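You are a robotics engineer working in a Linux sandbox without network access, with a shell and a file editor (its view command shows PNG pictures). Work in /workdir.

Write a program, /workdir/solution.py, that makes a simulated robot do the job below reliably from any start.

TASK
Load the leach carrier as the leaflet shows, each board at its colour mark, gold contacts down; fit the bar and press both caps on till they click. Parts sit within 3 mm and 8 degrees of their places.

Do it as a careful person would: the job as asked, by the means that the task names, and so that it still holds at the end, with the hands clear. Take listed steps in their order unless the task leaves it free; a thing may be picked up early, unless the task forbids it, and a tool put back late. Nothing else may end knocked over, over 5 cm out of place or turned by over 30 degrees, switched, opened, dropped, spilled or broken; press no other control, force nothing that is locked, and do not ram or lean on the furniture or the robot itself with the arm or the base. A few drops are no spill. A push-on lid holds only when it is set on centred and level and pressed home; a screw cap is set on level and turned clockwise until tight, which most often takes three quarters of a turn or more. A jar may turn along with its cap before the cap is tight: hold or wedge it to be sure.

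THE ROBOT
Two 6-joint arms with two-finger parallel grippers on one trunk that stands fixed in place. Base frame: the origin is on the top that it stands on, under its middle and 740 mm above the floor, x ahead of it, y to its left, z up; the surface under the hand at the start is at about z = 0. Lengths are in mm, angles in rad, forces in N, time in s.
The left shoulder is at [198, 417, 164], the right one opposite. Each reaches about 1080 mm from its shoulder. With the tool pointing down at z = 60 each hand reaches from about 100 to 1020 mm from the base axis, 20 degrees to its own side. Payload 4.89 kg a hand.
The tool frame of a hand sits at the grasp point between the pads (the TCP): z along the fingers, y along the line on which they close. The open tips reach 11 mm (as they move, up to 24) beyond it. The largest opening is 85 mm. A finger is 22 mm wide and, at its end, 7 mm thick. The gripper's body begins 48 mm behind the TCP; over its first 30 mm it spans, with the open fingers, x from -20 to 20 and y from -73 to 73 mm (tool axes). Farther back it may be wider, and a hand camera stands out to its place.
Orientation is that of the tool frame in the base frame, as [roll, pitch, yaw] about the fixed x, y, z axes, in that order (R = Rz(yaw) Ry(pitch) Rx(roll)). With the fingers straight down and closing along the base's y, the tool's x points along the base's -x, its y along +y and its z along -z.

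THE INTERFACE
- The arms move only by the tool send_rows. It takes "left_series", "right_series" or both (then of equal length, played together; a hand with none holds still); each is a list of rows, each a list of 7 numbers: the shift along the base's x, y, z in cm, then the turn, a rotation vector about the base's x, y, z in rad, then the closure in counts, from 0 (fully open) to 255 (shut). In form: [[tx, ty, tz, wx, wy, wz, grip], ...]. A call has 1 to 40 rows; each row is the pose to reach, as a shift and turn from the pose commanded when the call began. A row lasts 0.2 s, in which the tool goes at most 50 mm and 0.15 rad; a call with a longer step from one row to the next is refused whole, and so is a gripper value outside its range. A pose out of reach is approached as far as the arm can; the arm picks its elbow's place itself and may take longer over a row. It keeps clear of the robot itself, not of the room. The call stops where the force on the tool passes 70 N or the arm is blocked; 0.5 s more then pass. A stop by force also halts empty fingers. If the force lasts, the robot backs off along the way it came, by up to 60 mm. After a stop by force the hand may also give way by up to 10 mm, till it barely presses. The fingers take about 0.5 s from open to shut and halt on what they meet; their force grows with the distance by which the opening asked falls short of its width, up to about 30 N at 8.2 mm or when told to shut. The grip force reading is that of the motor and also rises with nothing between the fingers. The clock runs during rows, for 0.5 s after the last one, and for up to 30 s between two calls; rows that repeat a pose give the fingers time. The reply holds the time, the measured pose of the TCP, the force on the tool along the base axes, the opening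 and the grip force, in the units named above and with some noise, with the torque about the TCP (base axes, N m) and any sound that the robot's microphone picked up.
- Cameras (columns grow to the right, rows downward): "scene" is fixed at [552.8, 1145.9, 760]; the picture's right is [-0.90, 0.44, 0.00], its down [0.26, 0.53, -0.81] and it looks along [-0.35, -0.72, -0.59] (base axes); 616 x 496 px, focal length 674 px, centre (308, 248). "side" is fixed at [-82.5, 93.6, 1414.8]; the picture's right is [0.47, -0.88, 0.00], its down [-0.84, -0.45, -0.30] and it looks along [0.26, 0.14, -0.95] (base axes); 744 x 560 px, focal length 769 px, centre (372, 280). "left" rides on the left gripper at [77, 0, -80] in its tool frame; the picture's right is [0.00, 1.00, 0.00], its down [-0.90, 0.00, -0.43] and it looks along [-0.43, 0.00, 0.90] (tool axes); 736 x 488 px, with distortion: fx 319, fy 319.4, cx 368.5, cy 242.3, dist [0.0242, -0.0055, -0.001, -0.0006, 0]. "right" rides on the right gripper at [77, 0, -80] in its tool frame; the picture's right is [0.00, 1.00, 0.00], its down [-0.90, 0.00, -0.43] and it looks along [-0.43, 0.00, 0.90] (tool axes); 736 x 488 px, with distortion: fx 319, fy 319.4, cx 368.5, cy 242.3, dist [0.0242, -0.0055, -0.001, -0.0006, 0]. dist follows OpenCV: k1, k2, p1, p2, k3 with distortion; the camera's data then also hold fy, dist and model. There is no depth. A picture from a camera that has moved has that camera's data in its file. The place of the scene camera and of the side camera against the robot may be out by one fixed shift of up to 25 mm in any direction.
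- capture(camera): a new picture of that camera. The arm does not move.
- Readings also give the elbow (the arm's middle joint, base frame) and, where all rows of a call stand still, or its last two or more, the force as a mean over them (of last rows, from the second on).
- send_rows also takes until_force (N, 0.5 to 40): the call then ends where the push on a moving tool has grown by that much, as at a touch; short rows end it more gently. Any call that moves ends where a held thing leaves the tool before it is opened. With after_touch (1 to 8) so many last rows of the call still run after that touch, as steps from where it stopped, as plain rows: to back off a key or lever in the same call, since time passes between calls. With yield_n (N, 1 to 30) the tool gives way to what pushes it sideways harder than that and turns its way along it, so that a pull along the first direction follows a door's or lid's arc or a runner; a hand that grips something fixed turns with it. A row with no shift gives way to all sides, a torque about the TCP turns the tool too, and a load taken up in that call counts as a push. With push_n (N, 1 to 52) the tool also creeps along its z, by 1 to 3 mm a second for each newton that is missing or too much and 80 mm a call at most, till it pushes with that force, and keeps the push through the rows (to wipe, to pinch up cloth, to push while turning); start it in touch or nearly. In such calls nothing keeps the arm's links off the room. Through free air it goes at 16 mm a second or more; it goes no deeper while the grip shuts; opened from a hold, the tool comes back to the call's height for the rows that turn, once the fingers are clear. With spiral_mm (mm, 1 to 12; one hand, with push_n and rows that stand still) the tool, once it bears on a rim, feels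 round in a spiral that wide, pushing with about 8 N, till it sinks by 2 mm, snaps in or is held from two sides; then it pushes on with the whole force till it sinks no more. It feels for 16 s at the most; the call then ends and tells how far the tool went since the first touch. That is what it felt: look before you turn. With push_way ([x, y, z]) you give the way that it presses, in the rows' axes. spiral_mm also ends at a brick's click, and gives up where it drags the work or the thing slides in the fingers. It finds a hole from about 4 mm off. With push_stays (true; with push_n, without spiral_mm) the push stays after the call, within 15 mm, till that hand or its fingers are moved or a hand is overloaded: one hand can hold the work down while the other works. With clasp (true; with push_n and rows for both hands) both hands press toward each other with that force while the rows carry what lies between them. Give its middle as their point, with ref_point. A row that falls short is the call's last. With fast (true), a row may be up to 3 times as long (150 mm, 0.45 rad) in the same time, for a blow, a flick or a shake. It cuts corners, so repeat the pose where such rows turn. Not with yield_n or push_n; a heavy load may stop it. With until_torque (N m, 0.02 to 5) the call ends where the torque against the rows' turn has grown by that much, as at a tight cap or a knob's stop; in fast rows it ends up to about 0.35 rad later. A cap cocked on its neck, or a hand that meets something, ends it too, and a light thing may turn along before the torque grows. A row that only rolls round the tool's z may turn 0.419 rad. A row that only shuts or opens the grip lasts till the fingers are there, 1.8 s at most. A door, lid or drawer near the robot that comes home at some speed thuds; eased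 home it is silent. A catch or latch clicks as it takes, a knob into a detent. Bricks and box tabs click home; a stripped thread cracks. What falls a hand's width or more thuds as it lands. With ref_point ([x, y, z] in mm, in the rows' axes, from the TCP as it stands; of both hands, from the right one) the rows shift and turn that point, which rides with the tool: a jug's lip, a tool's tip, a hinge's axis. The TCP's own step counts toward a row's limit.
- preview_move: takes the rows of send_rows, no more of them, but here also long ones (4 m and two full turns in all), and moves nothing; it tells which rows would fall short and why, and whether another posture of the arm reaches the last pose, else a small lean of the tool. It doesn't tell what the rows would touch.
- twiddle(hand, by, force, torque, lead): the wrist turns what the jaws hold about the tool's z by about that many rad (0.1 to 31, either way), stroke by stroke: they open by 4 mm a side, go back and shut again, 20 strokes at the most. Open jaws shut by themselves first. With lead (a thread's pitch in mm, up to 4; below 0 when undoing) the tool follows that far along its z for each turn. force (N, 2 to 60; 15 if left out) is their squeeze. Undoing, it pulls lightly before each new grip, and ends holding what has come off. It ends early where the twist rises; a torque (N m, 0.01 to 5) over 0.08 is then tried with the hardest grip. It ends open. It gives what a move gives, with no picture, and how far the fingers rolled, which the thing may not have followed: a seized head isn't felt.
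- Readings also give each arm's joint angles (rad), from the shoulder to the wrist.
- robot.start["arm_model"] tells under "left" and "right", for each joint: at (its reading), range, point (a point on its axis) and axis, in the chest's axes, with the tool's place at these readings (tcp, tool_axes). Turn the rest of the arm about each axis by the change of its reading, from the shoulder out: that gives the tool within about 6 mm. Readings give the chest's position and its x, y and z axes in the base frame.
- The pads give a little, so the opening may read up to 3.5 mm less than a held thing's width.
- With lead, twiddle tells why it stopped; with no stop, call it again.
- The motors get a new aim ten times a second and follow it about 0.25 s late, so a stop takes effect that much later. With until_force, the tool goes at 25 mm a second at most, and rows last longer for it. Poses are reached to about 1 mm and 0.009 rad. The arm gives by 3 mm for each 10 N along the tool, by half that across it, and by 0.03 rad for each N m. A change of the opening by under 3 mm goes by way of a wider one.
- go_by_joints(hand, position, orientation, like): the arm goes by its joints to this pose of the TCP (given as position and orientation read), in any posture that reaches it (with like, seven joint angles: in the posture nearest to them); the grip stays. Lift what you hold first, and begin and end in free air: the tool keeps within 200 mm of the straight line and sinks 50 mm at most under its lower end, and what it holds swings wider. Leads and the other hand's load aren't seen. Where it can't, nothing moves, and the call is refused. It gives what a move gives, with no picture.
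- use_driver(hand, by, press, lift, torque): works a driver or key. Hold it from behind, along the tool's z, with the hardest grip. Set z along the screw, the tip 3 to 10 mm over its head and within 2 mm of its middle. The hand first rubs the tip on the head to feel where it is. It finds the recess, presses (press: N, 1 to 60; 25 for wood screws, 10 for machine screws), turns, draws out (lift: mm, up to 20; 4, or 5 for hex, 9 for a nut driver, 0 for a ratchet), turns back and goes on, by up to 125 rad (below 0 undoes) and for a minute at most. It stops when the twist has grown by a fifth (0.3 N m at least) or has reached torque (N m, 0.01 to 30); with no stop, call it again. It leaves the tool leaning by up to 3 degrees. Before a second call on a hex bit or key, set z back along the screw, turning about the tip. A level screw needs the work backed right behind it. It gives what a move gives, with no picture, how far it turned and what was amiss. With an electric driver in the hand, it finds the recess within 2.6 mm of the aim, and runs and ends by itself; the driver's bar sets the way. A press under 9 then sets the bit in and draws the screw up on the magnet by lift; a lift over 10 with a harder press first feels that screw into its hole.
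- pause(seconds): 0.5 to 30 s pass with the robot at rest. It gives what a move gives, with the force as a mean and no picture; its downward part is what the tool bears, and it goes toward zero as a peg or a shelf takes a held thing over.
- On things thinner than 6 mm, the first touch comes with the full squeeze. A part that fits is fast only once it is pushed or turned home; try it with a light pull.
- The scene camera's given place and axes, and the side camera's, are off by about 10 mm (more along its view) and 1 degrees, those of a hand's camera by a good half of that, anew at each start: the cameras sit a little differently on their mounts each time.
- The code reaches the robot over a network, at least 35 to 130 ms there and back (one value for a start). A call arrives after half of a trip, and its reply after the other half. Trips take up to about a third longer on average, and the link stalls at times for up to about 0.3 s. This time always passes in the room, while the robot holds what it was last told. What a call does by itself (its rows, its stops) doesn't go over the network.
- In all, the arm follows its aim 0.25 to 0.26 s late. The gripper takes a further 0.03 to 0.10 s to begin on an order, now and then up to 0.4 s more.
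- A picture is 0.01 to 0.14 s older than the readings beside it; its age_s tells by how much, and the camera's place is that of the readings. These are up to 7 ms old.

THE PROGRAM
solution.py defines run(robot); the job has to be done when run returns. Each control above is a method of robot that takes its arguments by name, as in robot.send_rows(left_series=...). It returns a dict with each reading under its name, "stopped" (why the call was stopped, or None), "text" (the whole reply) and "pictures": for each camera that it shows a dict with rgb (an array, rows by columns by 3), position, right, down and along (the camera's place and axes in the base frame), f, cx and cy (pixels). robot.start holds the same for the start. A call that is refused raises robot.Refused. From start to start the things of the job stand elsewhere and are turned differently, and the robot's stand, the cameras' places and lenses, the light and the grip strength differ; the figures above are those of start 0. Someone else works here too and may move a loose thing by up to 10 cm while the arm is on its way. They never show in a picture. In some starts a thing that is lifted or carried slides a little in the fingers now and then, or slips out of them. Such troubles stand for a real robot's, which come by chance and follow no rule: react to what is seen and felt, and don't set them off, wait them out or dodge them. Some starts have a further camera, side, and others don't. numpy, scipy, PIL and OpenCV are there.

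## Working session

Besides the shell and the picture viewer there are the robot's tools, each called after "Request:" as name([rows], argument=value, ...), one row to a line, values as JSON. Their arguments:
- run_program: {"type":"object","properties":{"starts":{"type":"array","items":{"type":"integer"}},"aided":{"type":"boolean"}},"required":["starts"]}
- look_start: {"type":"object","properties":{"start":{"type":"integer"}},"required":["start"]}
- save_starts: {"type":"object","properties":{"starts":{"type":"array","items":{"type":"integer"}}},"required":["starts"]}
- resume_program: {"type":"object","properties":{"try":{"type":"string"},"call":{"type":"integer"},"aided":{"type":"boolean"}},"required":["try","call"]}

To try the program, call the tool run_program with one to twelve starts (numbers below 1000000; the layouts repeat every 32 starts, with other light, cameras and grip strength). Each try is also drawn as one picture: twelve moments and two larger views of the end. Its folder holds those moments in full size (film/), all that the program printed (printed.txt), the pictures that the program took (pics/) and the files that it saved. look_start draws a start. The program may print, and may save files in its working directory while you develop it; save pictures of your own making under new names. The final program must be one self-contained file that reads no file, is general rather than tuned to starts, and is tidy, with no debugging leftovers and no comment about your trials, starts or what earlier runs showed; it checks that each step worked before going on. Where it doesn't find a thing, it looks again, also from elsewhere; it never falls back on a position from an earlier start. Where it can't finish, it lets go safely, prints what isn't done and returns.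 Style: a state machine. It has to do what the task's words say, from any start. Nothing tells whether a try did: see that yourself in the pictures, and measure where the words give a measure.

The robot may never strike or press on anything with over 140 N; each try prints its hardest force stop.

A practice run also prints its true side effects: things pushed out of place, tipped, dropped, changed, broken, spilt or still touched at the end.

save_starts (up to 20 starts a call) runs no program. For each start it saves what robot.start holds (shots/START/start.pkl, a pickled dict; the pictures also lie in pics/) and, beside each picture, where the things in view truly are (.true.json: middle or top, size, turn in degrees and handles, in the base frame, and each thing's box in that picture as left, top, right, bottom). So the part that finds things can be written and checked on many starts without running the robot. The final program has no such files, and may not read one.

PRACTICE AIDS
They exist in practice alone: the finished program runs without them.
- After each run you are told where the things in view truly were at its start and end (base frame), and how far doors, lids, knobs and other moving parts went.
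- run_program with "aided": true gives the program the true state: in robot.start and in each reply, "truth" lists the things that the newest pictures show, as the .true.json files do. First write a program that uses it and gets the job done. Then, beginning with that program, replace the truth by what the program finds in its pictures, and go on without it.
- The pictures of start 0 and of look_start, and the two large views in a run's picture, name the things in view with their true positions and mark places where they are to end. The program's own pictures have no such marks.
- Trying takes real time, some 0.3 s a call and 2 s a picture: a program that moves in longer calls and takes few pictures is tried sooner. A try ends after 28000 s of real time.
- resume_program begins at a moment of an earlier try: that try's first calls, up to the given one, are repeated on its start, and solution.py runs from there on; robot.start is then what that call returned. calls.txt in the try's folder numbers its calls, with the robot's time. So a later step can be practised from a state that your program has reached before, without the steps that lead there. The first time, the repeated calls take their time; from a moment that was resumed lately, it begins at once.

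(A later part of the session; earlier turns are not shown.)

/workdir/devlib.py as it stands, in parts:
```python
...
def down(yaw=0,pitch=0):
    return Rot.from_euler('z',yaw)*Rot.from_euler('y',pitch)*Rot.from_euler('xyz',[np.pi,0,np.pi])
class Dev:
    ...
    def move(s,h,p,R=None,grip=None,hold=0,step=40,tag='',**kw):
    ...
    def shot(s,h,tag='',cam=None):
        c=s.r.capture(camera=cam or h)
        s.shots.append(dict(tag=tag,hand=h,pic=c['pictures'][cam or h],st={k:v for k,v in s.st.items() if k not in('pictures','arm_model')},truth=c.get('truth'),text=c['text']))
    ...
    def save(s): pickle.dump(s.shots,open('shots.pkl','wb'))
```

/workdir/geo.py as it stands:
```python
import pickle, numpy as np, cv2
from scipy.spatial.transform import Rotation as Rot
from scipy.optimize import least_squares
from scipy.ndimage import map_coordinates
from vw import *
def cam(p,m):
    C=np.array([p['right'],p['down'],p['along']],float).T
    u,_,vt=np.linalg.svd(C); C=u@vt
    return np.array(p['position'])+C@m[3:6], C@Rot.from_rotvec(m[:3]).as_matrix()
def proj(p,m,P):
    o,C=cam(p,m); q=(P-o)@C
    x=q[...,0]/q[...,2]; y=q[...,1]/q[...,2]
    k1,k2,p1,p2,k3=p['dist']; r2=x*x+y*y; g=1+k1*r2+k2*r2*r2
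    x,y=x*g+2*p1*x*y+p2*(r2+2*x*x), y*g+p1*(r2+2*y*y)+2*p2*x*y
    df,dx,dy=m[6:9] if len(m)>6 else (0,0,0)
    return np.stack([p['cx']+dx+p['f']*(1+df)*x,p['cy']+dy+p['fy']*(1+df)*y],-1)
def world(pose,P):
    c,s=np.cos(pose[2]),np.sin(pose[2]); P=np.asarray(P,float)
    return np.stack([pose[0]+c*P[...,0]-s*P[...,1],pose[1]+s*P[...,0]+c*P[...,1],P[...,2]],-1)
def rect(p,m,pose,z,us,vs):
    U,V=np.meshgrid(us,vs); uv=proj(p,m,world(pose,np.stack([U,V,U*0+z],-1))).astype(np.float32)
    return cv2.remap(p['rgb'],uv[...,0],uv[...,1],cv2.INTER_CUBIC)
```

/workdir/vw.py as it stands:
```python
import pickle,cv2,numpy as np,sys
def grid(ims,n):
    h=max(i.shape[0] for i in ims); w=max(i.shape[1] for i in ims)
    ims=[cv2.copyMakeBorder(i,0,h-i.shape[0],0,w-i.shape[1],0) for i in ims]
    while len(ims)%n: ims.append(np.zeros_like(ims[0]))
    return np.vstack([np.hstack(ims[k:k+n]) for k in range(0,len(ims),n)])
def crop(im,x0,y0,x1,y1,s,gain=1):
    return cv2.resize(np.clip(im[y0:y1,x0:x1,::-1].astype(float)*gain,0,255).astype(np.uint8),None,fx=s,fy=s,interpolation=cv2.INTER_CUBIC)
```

View /workdir/v/a.png

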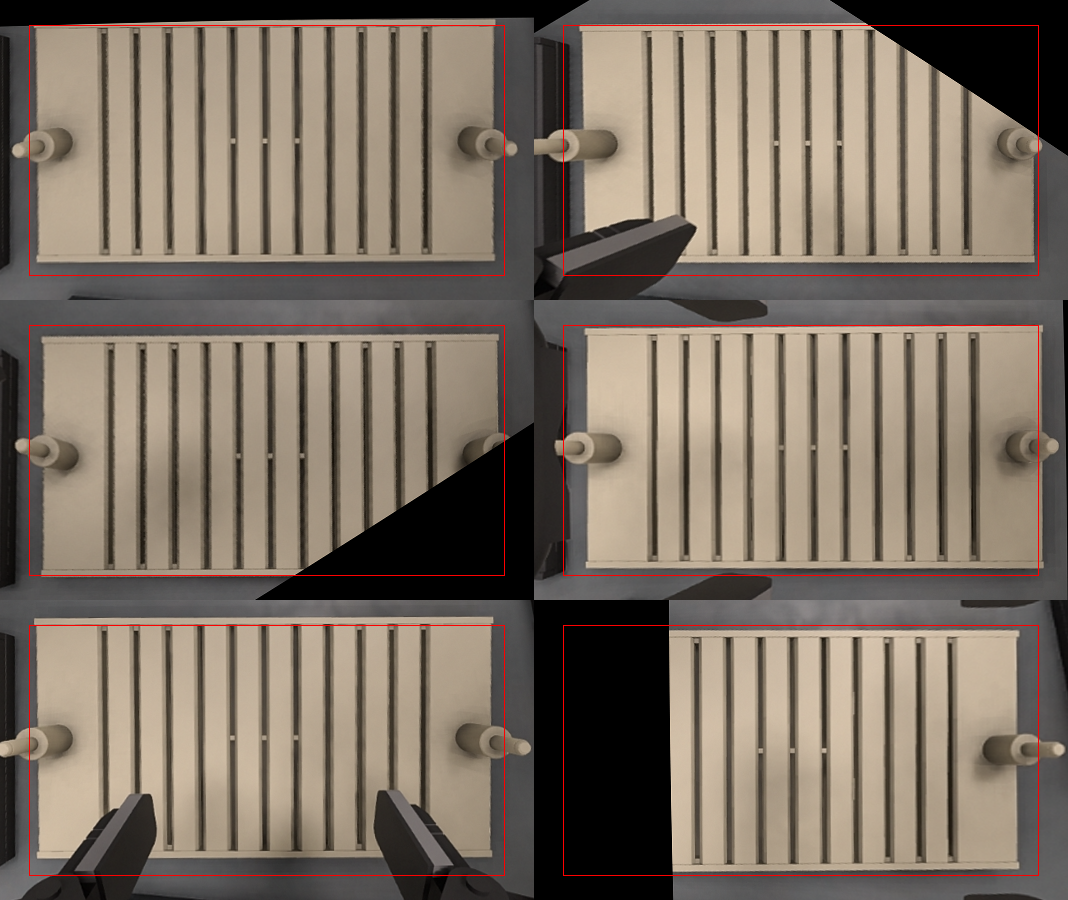

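```bash
cd /workdir; cat > ba.py <<'E'
from geo import *
import sys
S=pickle.load(open('runs/005_start1/shots.pkl','rb'))
idx=list(range(13))
pics=[S[i]['pic'] for i in idx]
gray=[cv2.cvtColor(p['rgb'],cv2.COLOR_RGB2GRAY).astype(np.float32) for p in pics]
mx=np.max([S[i]['pic']['rgb'].max(2) for i in range(23)],0)
fing=cv2.dilate(cv2.morphologyEx((np.std([cv2.GaussianBlur(S[i]['pic']['rgb'][...,0],(0,0),1) for i in range(23)],0)<22).astype(np.uint8),cv2.MORPH_OPEN,np.ones((9,9))),np.ones((15,15)))
fing[:280]=0
fing=np.zeros((488,736),np.uint8)
cv2.fillPoly(fing,[np.array([[0,488],[0,395],[100,365],[170,345],[205,295],[232,278],[272,278],[275,340],[245,420],[260,465],[300,435],[450,435],[490,465],[505,420],[470,340],[472,278],[515,278],[540,295],[575,345],[640,365],[736,395],[736,488]])],1)
names=['pitch','a','H','Hr','Lh','W']
g0=np.array([20,3.3,15,15,142,75.])
def model(g,slots=True):
    pitch,a,H,Hr,Lh,W=g; P=[];N=[];K=[]
    for s in(-1,1):
        for u in np.arange(-135,136,6): P.append([u,s*W,Hr]);N.append([0,-s,0]);K.append(0)
        for v in list(np.arange(-66,-25,4))+list(np.arange(26,67,4)): P.append([s*Lh,v,H]);N.append([-s,0,0]);K.append(1)
        if slots:
          for k in range(-5,6):
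            for v in np.arange(-62,63,8.2): P.append([k*pitch+s*a,v,H]);N.append([s,0,0]);K.append(2)
    return np.array(P,float),np.array(N,float),np.array(K)
def measure(x,rad,slots):
    m,pose,g=x[:9],x[9:12],x[12:]
    P,N,K=model(g,slots); out=[]
    for p,G in zip(pics,gray):
        T=np.cross(N,[0,0,1.])
        W=world(pose,P); uv=proj(p,m,W); t=proj(p,m,world(pose,P+T))-uv; n=np.stack([-t[:,1],t[:,0]],1); n/=np.linalg.norm(n,axis=1)[:,None]
        nn=proj(p,m,world(pose,P+N))-uv; n*=np.sign((n*nn).sum(1))[:,None]; t/=np.linalg.norm(t,axis=1)[:,None]
        o,_=cam(p,m); ok=(uv[:,0]>8)&(uv[:,0]<728)&(uv[:,1]>8)&(uv[:,1]<480)
        ok&=fing[np.clip(uv[:,1].astype(int),0,487),np.clip(uv[:,0].astype(int),0,735)]==0
        Nw=world([0,0,pose[2]],N)
        ok&=(K==2)|(((o-W)*Nw).sum(1)>0)
        s=np.arange(-rad-1,rad+1.01,.25)
        pr=0
        for dt in(-1.5,0,1.5):
            q=uv[:,None]+s[None,:,None]*n[:,None]+dt*t[:,None]
            pr=pr+map_coordinates(G,[q[...,1],q[...,0]],order=3,mode='nearest')/3
        d=pr[:,6:]-pr[:,:-6]; sd=s[3:-3]
        if slots:
            # outermost strong gradient peak
            pk=(d[:,1:-1]>=d[:,:-2])&(d[:,1:-1]>d[:,2:])&(d[:,1:-1]>0.3*d.max(1)[:,None])
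            j=np.where(K==2,pk.shape[1]-np.argmax(pk[:,::-1],1),np.argmax(d[:,1:-1],1)+1); ok&=pk.any(1)
        else: j=np.argmax(d[:,1:-1],1)+1
        r=np.arange(len(j)); a,b,c=d[r,j-1],d[r,j],d[r,j+1]
        off=sd[j]+.25*np.clip((a-c)/(2*(a-2*b+c)-1e-9),-1,1); ok&=b>8
        out.append((ok,uv+off[:,None]*n,n))
    return out
def solve(x,free,obs,slots,sc):
    def res(y,split=False):
        z=x.copy(); z[free]=y; P,N,K=model(z[12:],slots); W=world(z[9:12],P)
        r=[((proj(p,z[:9],W[ok])-q[ok])*n[ok]).sum(1) for p,(ok,q,n) in zip(pics,obs)]
        return [(a,K[o[0]]) for a,o in zip(r,obs)] if split else np.concatenate(r)
    r=least_squares(res,x[free],loss='cauchy',f_scale=sc,x_scale='jac'); z=x.copy(); z[free]=r.x
    return z,res(r.x,True)
x=np.r_[np.zeros(9),328,133,np.radians(-89),g0]
np.set_printoptions(precision=4,suppress=True,linewidth=150)
base=[0,1,2,3,4,5,9,10,11]
for rad,slots,free,sc in [(25,False,base+[14,15],3),(10,False,base+[14,15],1),(4,True,base+[12,13,14,15,16,17],.5),(3,True,base+[12,13,14,15,16,17],.3),(3,True,base+[12,13,14,15,16,17],.3),(3,True,list(range(18)),.3),(3,True,list(range(18)),.3)]:
    x,r=solve(x,free,measure(x,rad,slots),slots,sc)
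    print(x[:9],x[9:11],np.degrees(x[11]),x[12:],np.median(np.abs(np.concatenate([a for a,_ in r]))))
    if len(free)==15: np.save('x1.npy',x)
for a,K in r: print([ (int((K==k).sum()),round(float(np.median(a[K==k])),2),round(float(np.median(abs(a[K==k]))),2)) for k in range(3) if (K==k).any()])
E
python3 ba.py
```

```text
[-0.014   0.0002  0.003  -0.9721  4.4199 -8.569   0.      0.      0.    ] [327.2553 133.6265] -89.35334482777196 [ 20.       3.3     16.1786  17.0589 142.      75.    ] 0.17460137896384964
[-0.0141  0.0001  0.0027 -0.9452  4.3894 -8.5253  0.      0.      0.    ] [327.2507 133.6637] -89.33711070804029 [ 20.       3.3     16.0777  17.0227 142.      75.    ] 0.1860385026421525
[-0.0126  0.0018  0.0023 -1.3706  4.7251 -8.4506  0.      0.      0.    ] [327.2263 133.6016] -89.2971996603311 [ 20.0249   3.3459  17.241   17.3245 141.0187  74.8298] 0.21544699280846769
[-0.0127  0.0019  0.0022 -1.3606  4.7118 -8.4232  0.      0.      0.    ] [327.2284 133.6193] -89.29320265532293 [ 20.0224   3.3551  17.2265  17.3331 140.9956  74.8146] 0.20795063657084617
[-0.0127  0.0019  0.0022 -1.3608  4.7116 -8.4238  0.      0.      0.    ] [327.2284 133.6186] -89.29339434409991 [ 20.0225   3.3549  17.2257  17.3323 140.9963  74.8154] 0.2086858989203468
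[-0.0114  0.0014  0.002  -1.5316  4.484  -8.1785 -0.0007 -0.4557 -0.7123] [327.2126 133.5919] -89.2803977024345 [ 20.0337   3.3654  17.0006  17.1427 141.0416  74.8877] 0.19550586856533703
[-0.0114  0.0014  0.002  -1.5293  4.4842 -8.1736 -0.0007 -0.4543 -0.6973] [327.213  133.5925] -89.2802349837523 [ 20.0336   3.3654  16.9986  17.1425 141.0444  74.8863] 0.1959033167528186
[(46, -0.17, 0.17), (44, 0.38, 0.41), (352, 0.02, 0.15)]
[(63, -0.11, 0.28), (28, 0.1, 0.1), (322, 0.08, 0.18)]
[(73, 0.01, 0.18), (22, -0.17, 0.17), (298, 0.08, 0.18)]
[(70, 0.03, 0.07), (33, 0.4, 0.4), (322, -0.01, 0.08)]
[(73, 0.01, 0.07), (44, 0.65, 0.65), (352, -0.01, 0.11)]
[(69, 0.08, 0.09), (44, 0.11, 0.37), (311, 0.09, 0.33)]
[(79, -0.08, 0.13), (27, -0.49, 0.58), (337, 0.29, 0.36)]
[(70, 0.06, 0.06), (22, 0.34, 0.34), (288, -0.14, 0.45)]
[(32, -0.14, 0.14), (44, -0.08, 0.15), (352, 0.1, 0.23)]
[(63, -0.01, 0.1), (35, -0.49, 0.49), (295, -0.03, 0.18)]
[(62, -0.07, 0.13), (11, 1.05, 1.05), (305, -0.01, 0.15)]
[(36, 0.22, 0.22), (22, -0.69, 0.69), (271, -0.02, 0.2)]
[(48, -0.34, 0.34), (12, -0.11, 0.14), (187, -0.01, 0.22)]
```

```bash
cd /workdir; cat > exp.py <<'E'
def run(robot):
    d=Dev(robot)
    def prev(h,pts):
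        p0,R0=d.pose(h); rows=[]
        for p,yaw in pts: rows.append(list((np.array(p)-p0)/10)+list((down(yaw)*R0.inv()).as_rotvec())+[220])
        return robot.preview_move(**{h+'_series':rows})
    d.move('right',[400,-350,300],down(),220)
    d.move('left',[400,400,200],down(),220)
    t=time.time(); r=prev('left',[([300,400,150],0),([300,400,50],0)]); d.p(time.time()-t,r)
    t=time.time(); r=prev('left',[([200,400,150],0),([200,400,50],0)]); d.p(time.time()-t,r)
    t=time.time(); r=prev('left',[([400,400,150],1.5),([400,400,150],3),([200,400,150],3),([200,400,50],3)]); d.p(time.time()-t,r)
    res={}
    def test(h,key,yaws,xs,ys):
        for yaw in yaws:
            d.p(key,'yaw',yaw)
            for x in xs:
                s=''
                for y in ys:
                    r=prev(h,[([400,250,150] if h=='left' else [400,0,150],yaw/2),([400,250,150] if h=='left' else [400,0,150],yaw),([x,y,130],yaw),([x,y,48],yaw)])
                    res[key,yaw,x,y]=r['text']; s+=' .' if 'short' not in r['text'] else (' B' if 'body' in r['text'] else ' X')
                d.p(x,s)
    test('left','L',[0,-3.1,1.57,-1.57],[340,300,260,220,180,140,100],[500,450,400,350,300,250,200,150,100,50])
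    pickle.dump(res,open('res.pkl','wb'))
E
cat devlib.py exp.py > solution.py
```

```text
(no output)
```

Request:
run_program(starts=[1])

```text
start 1: the program ran to its end; ended at 18 s after 285 calls; force stops 0; side effects: none; picture: runs/006_start1/film.png
truly, at the start (base frame, mm): leach carrier middle [328.0, 133.0, 29.0], turned -89.0 degrees; green desktop board middle [331.0, 401.0, 23.0], turned 1.0 degrees; green desktop board middle [333.0, 313.0, 23.0], turned 1.0 degrees; green desktop board middle [283.0, -88.0, 23.0], turned -11.0 degrees; yellow divider middle [332.0, 335.0, 23.0], turned 1.0 degrees; blue laptop board middle [295.0, 378.0, 23.0], turned 1.0 degrees; blue laptop board middle [367.0, 380.0, 23.0], turned 1.0 degrees; blue laptop board middle [252.0, -60.0, 23.0], turned -11.0 degrees; blue laptop board middle [323.0, -73.0, 23.0], turned -11.0 degrees; blue laptop board middle [236.0, -147.0, 23.0], turned -11.0 degrees; blue laptop board middle [306.0, -160.0, 23.0], turned -11.0 degrees; yellow divider middle [279.0, -110.0, 23.0], turned -11.0 degrees; red desktop board middle [330.0, 423.0, 23.0], turned 1.0 degrees; red desktop board middle [332.0, 357.0, 23.0], turned 1.0 degrees; red desktop board middle [275.0, -132.0, 23.0], turned -11.0 degrees; grey clamp bar middle [460.0, 123.0, 24.0], turned -84.0 degrees
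truly, at the end (base frame, mm): leach carrier middle [328.0, 133.0, 29.0], turned -89.0 degrees; green desktop board middle [331.0, 401.0, 23.0], turned 1.0 degrees; green desktop board middle [333.0, 313.0, 23.0], turned 1.0 degrees; green desktop board middle [283.0, -88.0, 23.0], turned -11.0 degrees; yellow divider middle [332.0, 335.0, 23.0], turned 1.0 degrees; blue laptop board middle [295.0, 378.0, 23.0], turned 1.0 degrees; blue laptop board middle [367.0, 380.0, 23.0], turned 1.0 degrees; blue laptop board middle [252.0, -60.0, 23.0], turned -11.0 degrees; blue laptop board middle [323.0, -73.0, 23.0], turned -11.0 degrees; blue laptop board middle [236.0, -147.0, 23.0], turned -11.0 degrees; blue laptop board middle [306.0, -160.0, 23.0], turned -11.0 degrees; yellow divider middle [279.0, -110.0, 23.0], turned -11.0 degrees; red desktop board middle [330.0, 423.0, 23.0], turned 1.0 degrees; red desktop board middle [332.0, 357.0, 23.0], turned 1.0 degrees; red desktop board middle [275.0, -132.0, 23.0], turned -11.0 degrees; grey clamp bar middle [460.0, 123.0, 24.0], turned -84.0 degrees
```

```bash
cd /workdir; cut -c1-500 runs/006_start1/log.txt; python3 -c "
import pickle
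r=pickle.load(open('runs/006_start1/res.pkl','rb'))
for k in [('L',0,260,400),('L',-3.1,260,400),('L',-3.1,180,200),('L',0,140,100),('L',1.57,300,400)]: print(k,r[k][:400])"
```

```text
 right t 2.8 to [ 400 -350  300] err [-0.9  0.4 -0.6] [5.6 0.  0.4] F [0.3, 0.0, 0.4] [-0.03, 0.05, -0.01] gap 12.2 0.1  
 left t 4.0 to [400 400 200] err [ 0.1 -0.1  0. ] [3.6 2.  0.6] F [-0.1, 0.0, 0.2] [-0.01, 0.0, 0.04] gap 11.4 0.0  
0.10141634941101074 {'stopped': None, 'text': 'every row is in reach', 'every row is in reach': '', 'pictures': {}}
0.12840914726257324 {'stopped': None, 'text': "left hand would fall short: row 1, 2 (row 1: the arm would meet the robot's body; short by 41.0 mm and 0.0 rad; no clear posture reaches the last pose from here; it does with the tool turned by [0.0, 0.524, 0.0] rad about the base axes)", 'left hand would fall short': "row 1, 2 (row 1: the arm would meet the robot's body; short by 41.0 mm and 0.0 rad; no clear posture reaches the last pose from here; it does with the tool turned by [0.0, 0.524, 0.0]
0.17395496368408203 {'stopped': None, 'text': "left hand would fall short: row 3, 4 (row 3: the arm would meet the robot's body; short by 44.0 mm and 0.0 rad; no clear posture reaches the last pose from here; it does with the tool turned by [0.524, -0.07, 0.0] rad about the base axes)", 'left hand would fall short': "row 3, 4 (row 3: the arm would meet the robot's body; short by 44.0 mm and 0.0 rad; no clear posture reaches the last pose from here; it does with the tool turned by [0.524, -0.07, 
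L yaw 0
340  . . . . . . . . . .
300  . . . . . . . . . .
260  B B B B . . . . . .
220  B B B B B . . . . .
180  B B B B B B . . . .
140  B B B B B B . . . .
100  B B B B B B B . . .
L yaw -3.1
340  X X X X X . . . . .
300  X X X X X . . . . .
260  X X X X X . . . . .
220  X X X X X . . . . .
180  X X X X X B . . . .
140  X X X X X B . . . .
100  X X X X X B B . . .
L yaw 1.57
340  . . . . . . . . . .
300  . . . . . . . . . .
260  B B B B . . . . . .
220  B B B B B . . . . .
180  B B B B B B . . . .
140  B B B B B B . . . .
100  B B B B B B B . . .
L yaw -1.57
340  . . . . . . . . . .
300  . . . . . . . . . .
260  B B B B . . . . . .
220  B B B B B . . . . .
180  B B B B B B . . . .
140  B B B B B B . . . .
100  B B B B B B B . . .
('L', 0, 260, 400) left hand would fall short: row 4 (row 4: the arm would meet the robot's body; short by 58.0 mm and 0.0 rad; no clear posture reaches the last pose from here; it does with the tool turned by [-0.192, 0.192, 0.0] rad about the base axes)
('L', -3.1, 260, 400) left hand would fall short: row 3, 4 (row 3: joint 6 at its end (1 is at the shoulder); short by 171.0 mm and 0.0 rad; no clear posture reaches the last pose from here; it does with the tool turned by [0.192, -0.175, 0.0] rad about the base axes)
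('L', -3.1, 180, 200) every row is in reach
('L', 0, 140, 100) every row is in reach
('L', 1.57, 300, 400) every row is in reach
```

```bash
cd /workdir; cat > exp.py <<'E'
def run(robot):
    d=Dev(robot)
    def prev(h,pts):
        p0,R0=d.pose(h); rows=[]
        for p,yaw in pts: rows.append(list((np.array(p)-p0)/10)+list((down(yaw)*R0.inv()).as_rotvec())+[220])
        return robot.preview_move(**{h+'_series':rows})
    d.move('right',[400,0,200],down(),220)
    res={}
    def test(h,key,yaws,xs,ys):
        out={x:'' for x in xs}
        for yaw in yaws:
            for x in xs:
                s=''
                for y in ys:
                    r=prev(h,[([400,0,150],yaw/2),([400,0,150],yaw),([x,y,110],yaw),([x,y,48],yaw)])
                    t=r['text']; res[key,yaw,x,y]=t; s+=' .' if 'short' not in t else (' B' if 'body' in t else ' A' if 'other' in t else ' X')
                out[x]+=s+'  |'
        d.p(key,yaws,d.st['left_joint angles'])
        for x in xs: d.p('%4d'%x,out[x])
    for key,path in [('P2',[([400,620,330],0.3)]),('P1',[([250,800,350],0.8),([0,820,350],1.5),([-200,720,350],2.2)])]:
        for p,yaw in path: d.move('left',p,down(yaw))
        d.shot('left',key,'scene')
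        test('right',key,[0,1.57,3.1,-1.57],[340,280,220,160,100,50],[470,430,380,330,280,230,180,130,80])
    d.shot('left','x')
    pickle.dump(res,open('res.pkl','wb')); d.save()
E
cat devlib.py exp.py > solution.py
```

```text
(no output)
```

Request:
run_program(starts=[1])

```text
start 1: the program ran to its end; ended at 30 s after 440 calls; force stops 0; side effects: none; picture: runs/007_start1/film.png
truly, at the start (base frame, mm): leach carrier middle [328.0, 133.0, 29.0], turned -89.0 degrees; green desktop board middle [331.0, 401.0, 23.0], turned 1.0 degrees; green desktop board middle [333.0, 313.0, 23.0], turned 1.0 degrees; green desktop board middle [283.0, -88.0, 23.0], turned -11.0 degrees; yellow divider middle [332.0, 335.0, 23.0], turned 1.0 degrees; blue laptop board middle [295.0, 378.0, 23.0], turned 1.0 degrees; blue laptop board middle [367.0, 380.0, 23.0], turned 1.0 degrees; blue laptop board middle [252.0, -60.0, 23.0], turned -11.0 degrees; blue laptop board middle [323.0, -73.0, 23.0], turned -11.0 degrees; blue laptop board middle [236.0, -147.0, 23.0], turned -11.0 degrees; blue laptop board middle [306.0, -160.0, 23.0], turned -11.0 degrees; yellow divider middle [279.0, -110.0, 23.0], turned -11.0 degrees; red desktop board middle [330.0, 423.0, 23.0], turned 1.0 degrees; red desktop board middle [332.0, 357.0, 23.0], turned 1.0 degrees; red desktop board middle [275.0, -132.0, 23.0], turned -11.0 degrees; grey clamp bar middle [460.0, 123.0, 24.0], turned -84.0 degrees
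truly, at the end (base frame, mm): leach carrier middle [328.0, 133.0, 29.0], turned -89.0 degrees; green desktop board middle [331.0, 401.0, 23.0], turned 1.0 degrees; green desktop board middle [333.0, 313.0, 23.0], turned 1.0 degrees; green desktop board middle [283.0, -88.0, 23.0], turned -11.0 degrees; yellow divider middle [332.0, 335.0, 23.0], turned 1.0 degrees; blue laptop board middle [295.0, 378.0, 23.0], turned 1.0 degrees; blue laptop board middle [367.0, 380.0, 23.0], turned 1.0 degrees; blue laptop board middle [252.0, -60.0, 23.0], turned -11.0 degrees; blue laptop board middle [323.0, -73.0, 23.0], turned -11.0 degrees; blue laptop board middle [236.0, -147.0, 23.0], turned -11.0 degrees; blue laptop board middle [306.0, -160.0, 23.0], turned -11.0 degrees; yellow divider middle [279.0, -110.0, 23.0], turned -11.0 degrees; red desktop board middle [330.0, 423.0, 23.0], turned 1.0 degrees; red desktop board middle [332.0, 357.0, 23.0], turned 1.0 degrees; red desktop board middle [275.0, -132.0, 23.0], turned -11.0 degrees; grey clamp bar middle [460.0, 123.0, 24.0], turned -84.0 degrees
```

```bash
cd /workdir; cut -c1-200 runs/007_start1/log.txt; python3 -c "
import pickle,re,collections
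r=pickle.load(open('runs/007_start1/res.pkl','rb'))
print(collections.Counter(re.sub(r'[-\d.]+','N',v.split('(',1)[-1].split(';')[0]) for v in r.values()))"
```

```text
 right t 1.4 to [400   0 200] err [-1.1  0.4 -1.1] [1.6 2.  0.4] F [1.1, 0.2, 0.0] [0.02, 0.0, 0.02] gap 11.8 0.2  
 left t 2.8 to [400 620 330] err [0.  0.1 0.8] [-2.8 -3.  -3.4] F [0.4, 0.5, 0.8] [0.0, 0.01, 0.0] gap 85.2 0.1  
P2 [0, 1.57, 3.1, -1.57] [-0.881, -0.29, 0.0, 1.855, 1.566, 1.567, -0.585]
 340  X . . A . . . . .  | X . . . . . . . .  | X . . . . . . . .  | X . . . . . . . .  |
 280  A A A A A A . . .  | X A A A A . . . .  | X A A A A . . . .  | X A A A A . . . .  |
 220  A A A A A A . . .  | A A A A A A . . .  | A A A A A A . . .  | A A A A A A A . .  |
 160  A A A A A A A . .  | A A A A A A A . .  | A A A A A A A . .  | A A A A A A A . .  |
 100  A A A A A A . . .  | A A A A A A . . .  | A A A A A A . . .  | A A A A A A A . .  |
  50  A A A A A A . . .  | A A A A A A . . .  | A A A A A A . . .  | A A A A A A A . .  |
 left t 14.9 to [250 800 350] err [-2.2  0.8  0. ] [ 1.  -3.2  0.6] F [-0.3, -1.0, 0.3] [-0.03, 0.02, -0.01] gap 85.2 0.1  
 left t 16.9 to [  0 820 350] err [-0.7 -1.1  0.2] [-4.2 -3.3  2.6] F [-0.2, -0.2, 0.6] [-0.02, 0.01, 0.02] gap 85.2 0.1  
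 left t 19.4 to [-200  720  350] err [-0.6  0.3  0. ] [-0.7 -2.5 -2.4] F [0.1, 0.0, 0.2] [0.01, -0.02, 0.01] gap 85.2 0.0  
P1 [0, 1.57, 3.1, -1.57] [-2.63, -0.279, 0.0, 1.799, 1.518, 1.569, -0.435]
 340  X . . . . . . . .  | X . . . . . . . .  | X . . . . . . . .  | X . . . . . . . .  |
 280  A . . . . . . . .  | A . . . . . . . .  | A . . . . . . . .  | A . . . . . . . .  |
 220  A A A . . . . . .  | A A . . . . . . .  | A . . . . . . . .  | A A . . . . . . .  |
 160  A A A . . . . . .  | A A A B . . . . .  | A A A . . . . . .  | A A A A . . . . .  |
 100  A A A A . . . . .  | A A A A . . . . .  | A A A A . . . . .  | A A A A A . . . .  |
  50  A A A A . . . . .  | A A A A . . . . .  | A A A A . . . . .  | A A A A A . . . .  |
Counter({'every row is in reach': 239, 'row N: the arm would meet the other arm': 178, 'row N: joint N at its end (N is at the shoulder)': 14, "row N: the arm would meet the robot's body": 1})
```

```bash
cd /workdir; python3 -c "
import json,numpy as np
T=json.load(open('truths.json'))
for i in range(32):
    s=''
    for t in T[str(i)]:
        if t['centre'][1]>250 and t['size'][1]==2:
            c=np.array(t['centre'][:2]); rl=np.hypot(*(c-[60,420])); rr=np.hypot(*(c-[60,-420]))
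            if rl<240: s+=' %s(%d,%d) L%d R%d;'%(t['name'][0],c[0],c[1],rl,rr)
    if s: print(i,s)
"
```

```text
0  g(285,467) L229 R915; g(286,379) L229 R830; y(285,401) L225 R851; b(249,445) L190 R885; r(285,489) L235 R936; r(285,423) L225 R872;
1  b(295,378) L238 R831;
2  b(280,391) L221 R840;
3  b(265,399) L206 R844;
6  g(283,428) L223 R876; g(264,343) L218 R789; y(268,364) L215 R811; b(243,415) L183 R854; r(288,450) L229 R899; r(273,386) L215 R833;
8  g(250,423) L190 R864; g(233,337) L191 R776; y(237,359) L187 R798; b(210,409) L150 R842; b(281,395) L222 R844; r(254,445) L195 R886; r(241,380) L185 R820;
9  b(268,424) L208 R869;
10  b(277,383) L220 R831;
11  b(288,351) L238 R804;
12  g(268,376) L212 R822; g(243,291) L223 R734; y(249,312) L217 R756; b(227,365) L175 R802; r(274,397) L215 R844; r(255,333) L213 R777;
13  b(284,384) L226 R834;
14  g(233,424) L173 R861; g(253,338) L209 R782; y(248,359) L197 R801; b(203,394) L145 R826; b(273,410) L213 R856; r(228,445) L169 R881; r(243,381) L187 R821;
15  g(256,423) L196 R865; g(249,335) L207 R778; y(251,357) L201 R800; b(218,404) L158 R839; b(290,398) L231 R849; r(258,445) L199 R887; r(252,379) L196 R821;
17  b(284,378) L227 R828;
18  g(287,398) L228 R848; y(292,419) L232 R870; b(265,469) L210 R912; r(296,441) L236 R892;
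20  b(280,397) L221 R846;
25  g(250,409) L190 R850; g(219,326) L184 R762; y(227,347) L182 R784; b(209,401) L150 R834; b(276,375) L220 R823; r(258,429) L198 R871; r(235,368) L182 R807;
30  b(286,406) L226 R856;
31  g(249,386) L192 R827; g(241,298) L218 R740; y(243,320) L208 R762; b(211,367) L160 R801; b(283,360) L230 R811; r(251,408) L191 R849; r(245,342) L200 R784;
```

```bash
cd /workdir; cat > exp.py <<'E'
def run(robot):
    d=Dev(robot)
    def prev(h,pts):
        p0,R0=d.pose(h); rows=[]
        for p,yaw in pts: rows.append(list((np.array(p)-p0)/10)+list((down(yaw)*R0.inv()).as_rotvec())+[220])
        return robot.preview_move(**{h+'_series':rows})
    d.move('right',[400,-100,200],down(),220)
    res={}
    def test(h,key,yaws,xs,ys):
        out={x:'' for x in xs}
        for yaw in yaws:
            for x in xs:
                s=''
                for y in ys:
                    r=prev(h,[([400,0,150],yaw/2),([400,0,150],yaw),([max(x,300),min(y,200),110],yaw),([x,y,110],yaw),([x,y,48],yaw)])
                    t=r['text']; res[key,yaw,x,y]=t; s+=' .' if 'short' not in t else (' B' if 'body' in t else ' A' if 'other arm' in t else ' X')
                out[x]+=s+'  |'
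        d.p(key,yaws,d.st['left_joint angles'],d.st['left_elbow'])
        for x in xs: d.p('%4d'%x,out[x])
    for key,path in [('H',[([400,420,400],0.),([330,250,600],-0.4),([150,180,640],-0.8)]),('H2',[([260,230,680],-0.5)])]:
        for p,yaw in path: d.move('left',p,down(yaw))
        d.shot('left',key,'scene');d.shot('left',key)
        test('right',key,[0,3.1,1.57],[290,260,230,200,150,100,50],[470,445,420,380,330,280,230,180])
    pickle.dump(res,open('res.pkl','wb')); d.save()
E
cat devlib.py exp.py > solution.py
```

```text
(no output)
```

Request:
run_program(starts=[1])

```text
start 1: the program ran to its end; ended at 25 s after 345 calls; force stops 0; side effects: none; picture: runs/008_start1/film.png
truly, at the start (base frame, mm): leach carrier middle [328.0, 133.0, 29.0], turned -89.0 degrees; green desktop board middle [331.0, 401.0, 23.0], turned 1.0 degrees; green desktop board middle [333.0, 313.0, 23.0], turned 1.0 degrees; green desktop board middle [283.0, -88.0, 23.0], turned -11.0 degrees; yellow divider middle [332.0, 335.0, 23.0], turned 1.0 degrees; blue laptop board middle [295.0, 378.0, 23.0], turned 1.0 degrees; blue laptop board middle [367.0, 380.0, 23.0], turned 1.0 degrees; blue laptop board middle [252.0, -60.0, 23.0], turned -11.0 degrees; blue laptop board middle [323.0, -73.0, 23.0], turned -11.0 degrees; blue laptop board middle [236.0, -147.0, 23.0], turned -11.0 degrees; blue laptop board middle [306.0, -160.0, 23.0], turned -11.0 degrees; yellow divider middle [279.0, -110.0, 23.0], turned -11.0 degrees; red desktop board middle [330.0, 423.0, 23.0], turned 1.0 degrees; red desktop board middle [332.0, 357.0, 23.0], turned 1.0 degrees; red desktop board middle [275.0, -132.0, 23.0], turned -11.0 degrees; grey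 clamp bar middle [460.0, 123.0, 24.0], turned -84.0 degrees
truly, at the end (base frame, mm): leach carrier middle [328.0, 133.0, 29.0], turned -89.0 degrees; green desktop board middle [331.0, 401.0, 23.0], turned 1.0 degrees; green desktop board middle [333.0, 313.0, 23.0], turned 1.0 degrees; green desktop board middle [283.0, -88.0, 23.0], turned -11.0 degrees; yellow divider middle [332.0, 335.0, 23.0], turned 1.0 degrees; blue laptop board middle [295.0, 378.0, 23.0], turned 1.0 degrees; blue laptop board middle [367.0, 380.0, 23.0], turned 1.0 degrees; blue laptop board middle [252.0, -60.0, 23.0], turned -11.0 degrees; blue laptop board middle [323.0, -73.0, 23.0], turned -11.0 degrees; blue laptop board middle [236.0, -147.0, 23.0], turned -11.0 degrees; blue laptop board middle [306.0, -160.0, 23.0], turned -11.0 degrees; yellow divider middle [279.0, -110.0, 23.0], turned -11.0 degrees; red desktop board middle [330.0, 423.0, 23.0], turned 1.0 degrees; red desktop board middle [332.0, 357.0, 23.0], turned 1.0 degrees; red desktop board middle [275.0, -132.0, 23.0], turned -11.0 degrees; grey clamp bar middle [460.0, 123.0, 24.0], turned -84.0 degrees
```

```bash
cd /workdir; cut -c1-200 runs/008_start1/log.txt; python3 -c "
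from vw import *
S=pickle.load(open('runs/008_start1/shots.pkl','rb'))
cv2.imwrite('v/a.png',grid([S[1]['pic']['rgb'][:,:,::-1],cv2.imread('runs/008_start1/film/'+sorted(__import__('os').listdir('runs/008_start1/film'))[8])],2))"; ls runs/008_start1/film
```

```text
 right t 1.8 to [ 400 -100  200] err [-0.5  1.1  0.7] [3.6 2.  0.4] F [0.3, 0.0, 0.5] [-0.03, 0.05, -0.01] gap 12.2 0.1  
 left t 3.4 to [400 420 400] err [-0.5 -0.6 -0.7] [3.6 0.  0.6] F [0.0, -0.1, 0.0] [0.0, 0.01, 0.04] gap 85.2 0.1  
 left t 5.3 to [330 250 600] err [-2.7 -0.4 -1. ] [ 2.5 -3.2 -1.6] F [0.3, 0.3, -0.7] [-0.03, 0.0, -0.02] gap 85.2 0.0  
 left t 6.9 to [150 180 640] err [-1.4 -0.2  0.1] [ 6.7 -4.1 -2.6] F [0.3, -0.1, -0.2] [0.01, 0.0, 0.03] gap 85.2 0.0  
H [0, 3.1, 1.57] [0.674, -0.286, 0.0, 0.942, 0.656, 1.578, -0.129] [-40.1, 491.9, 569.7]
 290  X . . . . . . .  | X . . . . . . .  | X . . . . . . .  |
 260  X . . . . . . .  | X . . . . . . .  | X . . . . . . .  |
 230  . A A A . . . .  | . . . . . . . .  | . . . . . . . .  |
 200  A A A A . . . .  | . . . . . . . .  | . A A A . . . .  |
 150  A A A A A A . .  | A A A A A . . .  | A A A A A . . .  |
 100  A A A A A A A .  | A A A A A A . .  | A A A A A A . .  |
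  50  A A A A A A A .  | A A A A A A A .  | A A A A A A A .  |
 left t 16.3 to [260 230 680] err [-0.8 -0.5 -0.8] [ 0.5 -0.3 -1.6] F [0.7, -1.0, -0.1] [0.0, 0.02, 0.03] gap 85.2 0.1  
H2 [0, 3.1, 1.57] [0.255, -0.143, 0.0, 0.681, 0.539, 1.571, -0.246] [-0.7, 426.9, 585.3]
 290  X . . . . . . .  | X . . . . . . .  | X . . . . . . .  |
 260  X . . . . . . .  | X . . . . . . .  | X . . . . . . .  |
 230  . A A A . . . .  | . . . . . . . .  | . . . . . . . .  |
 200  A A A A A A . .  | . . . . . . . .  | . A A A . . . .  |
 150  A A A A A A A .  | A A A A A A A .  | A A A A A A A .  |
 100  A A A A A A A A  | A A A A A A A A  | A A A A A A A A  |
  50  A A A A A A A A  | A A A A A A A A  | A A A A A A A A  |
00_0s.png
01_5s.png
02_5s.png
03_7s.png
04_7s.png
05_12s.png
06_12s.png
07_16s.png
08_16s.png
09_21s.png
10_21s.png
11_25s.png
```

View /workdir/v/a.png

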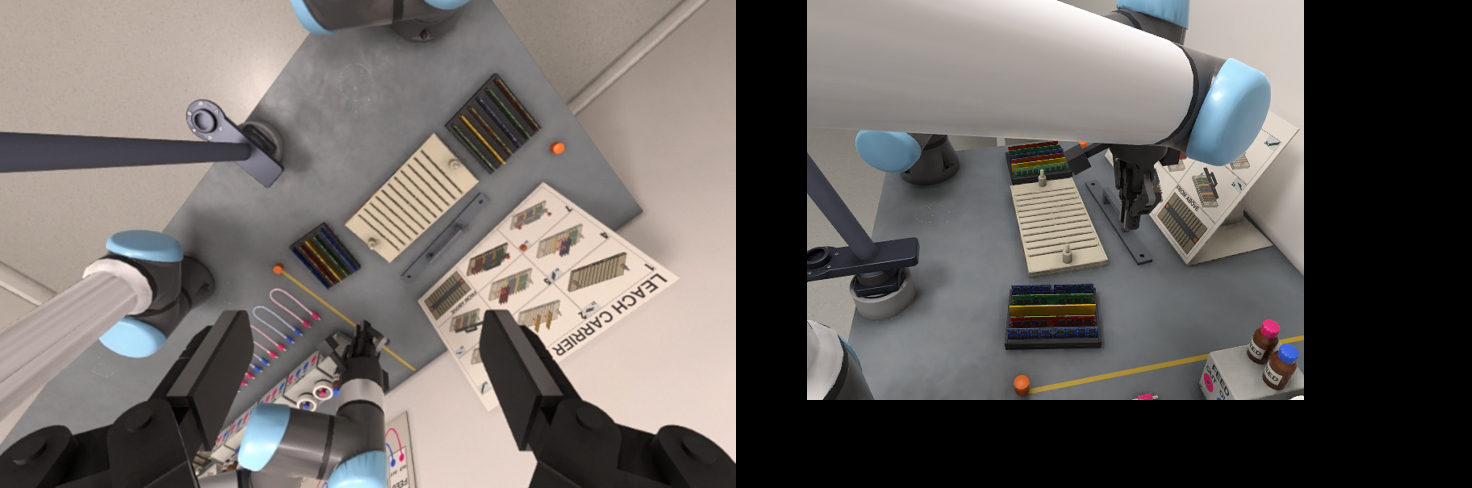

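```bash
cd /workdir; cat > exp.py <<'E'
def run(robot):
    d=Dev(robot); h='right'
    d.move('right',[400,-100,200],down(),220)
    for p,yaw in [([400,420,400],0.),([330,250,600],-0.4),([150,180,640],-0.8)]: d.move('left',p,down(yaw))
    p0,R0=d.pose(h)
    for q in ([20,0,48],[90,-30,48],[110,-70,40]):
        d.p(q,robot.preview_move(right_series=[list((np.array([200,0,48])-p0)/10)+[0,0,0,220],list((np.array(q)-p0)/10)+[0,0,0,220]])['text'][:150])
    d.move(h,[200,0,120],down(),255); d.move(h,[200,0,35]); d.move(h,[200,0,10],step=2,until_force=3,tag='table'); d.p(d.pose(h)[0])
    d.move(h,[200,0,120],grip=224)
    def fine(p,R=None):
        d.move(h,p,R)
    car=np.array([327.2,133.6]); a=np.radians(-89.3); U=np.array([np.cos(a),np.sin(a)]); V=np.array([-U[1],U[0]])
    for name,src,u,v in [('Y',(279,-110),40,0),('G',(283.2,-88.3),-60,0),('B',(252,-60),20,-35.7),('B',(323,-73.3),20,35.7),('R',(275,-131.7),100,0)]:
        R=down(np.radians(-11))
        d.move(h,[*src,110],R,224,tag=name); d.shot(h,name+'hover')
        d.move(h,[*src,70]); d.move(h,[*src,47],until_force=4,tag='down'); d.shot(h,name+'low')
        d.move(h,d.cmd[h][0],grip=255,hold=2,tag='shut'); d.shot(h,name+'shut')
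        d.move(h,[*src,62],step=5,tag='lift'); d.move(h,[*src,110])
        t=car+U*u+V*v; R=down(a+np.pi/2)
        d.move(h,[*t,110],R); d.move(h,[*t,85],R); d.shot(h,name+'over')
        d.move(h,[*t,60],R); d.shot(h,name+'near')
        d.move(h,[*t,43],R,step=2,until_force=4,tag='insert'); d.p(d.pose(h)[0]); d.shot(h,name+'in')
        d.move(h,d.cmd[h][0],grip=224,hold=2,tag='open')
        d.move(h,[*t,110],R); d.shot(h,name+'done')
        d.p([(t['name'],t['centre'],t['yaw'],t['tilt']) for t in d.shots[-1]['truth'] if abs(t['centre'][1]-133)<110])
    d.save()
E
cat devlib.py exp.py > solution.py
```

```text
(no output)
```

Request:
run_program(starts=[1], aided=true)

```text
start 1: the program ran to its end; ended at 94 s after 106 calls; force stops 0; side effects: none; picture: runs/009_start1/film.png
truly, at the start (base frame, mm): leach carrier middle [328.0, 133.0, 29.0], turned -89.0 degrees; green desktop board middle [331.0, 401.0, 23.0], turned 1.0 degrees; green desktop board middle [333.0, 313.0, 23.0], turned 1.0 degrees; green desktop board middle [283.0, -88.0, 23.0], turned -11.0 degrees; yellow divider middle [332.0, 335.0, 23.0], turned 1.0 degrees; blue laptop board middle [295.0, 378.0, 23.0], turned 1.0 degrees; blue laptop board middle [367.0, 380.0, 23.0], turned 1.0 degrees; blue laptop board middle [252.0, -60.0, 23.0], turned -11.0 degrees; blue laptop board middle [323.0, -73.0, 23.0], turned -11.0 degrees; blue laptop board middle [236.0, -147.0, 23.0], turned -11.0 degrees; blue laptop board middle [306.0, -160.0, 23.0], turned -11.0 degrees; yellow divider middle [279.0, -110.0, 23.0], turned -11.0 degrees; red desktop board middle [330.0, 423.0, 23.0], turned 1.0 degrees; red desktop board middle [332.0, 357.0, 23.0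], turned 1.0 degrees; red desktop board middle [275.0, -132.0, 23.0], turned -11.0 degrees; grey clamp bar middle [460.0, 123.0, 24.0], turned -84.0 degrees
truly, at the end (base frame, mm): leach carrier middle [328.0, 131.0, 29.0], turned -89.0 degrees; green desktop board middle [331.0, 401.0, 23.0], turned 1.0 degrees; green desktop board middle [333.0, 313.0, 23.0], turned 1.0 degrees; green desktop board middle [326.0, 191.0, 23.0], turned 1.0 degrees; yellow divider middle [332.0, 335.0, 23.0], turned 1.0 degrees; blue laptop board middle [295.0, 378.0, 23.0], turned 1.0 degrees; blue laptop board middle [367.0, 380.0, 23.0], turned 1.0 degrees; blue laptop board middle [292.0, 110.0, 23.0], turned 1.0 degrees; blue laptop board middle [365.0, 111.0, 28.0], turned 0.0 degrees; blue laptop board middle [236.0, -145.0, 23.0], turned -11.0 degrees; blue laptop board middle [306.0, -160.0, 23.0], turned -11.0 degrees; yellow divider middle [329.0, 89.0, 28.0], turned 0.0 degrees; red desktop board middle [330.0, 423.0, 23.0], turned 1.0 degrees; red desktop board middle [332.0, 357.0, 23.0], turned 1.0 degrees; red desktop board middle [326.0, 31.0, 27.0], turned 1.0 degrees; grey clamp bar middle [460.0, 123.0, 24.0], turned -84.0 degrees
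```

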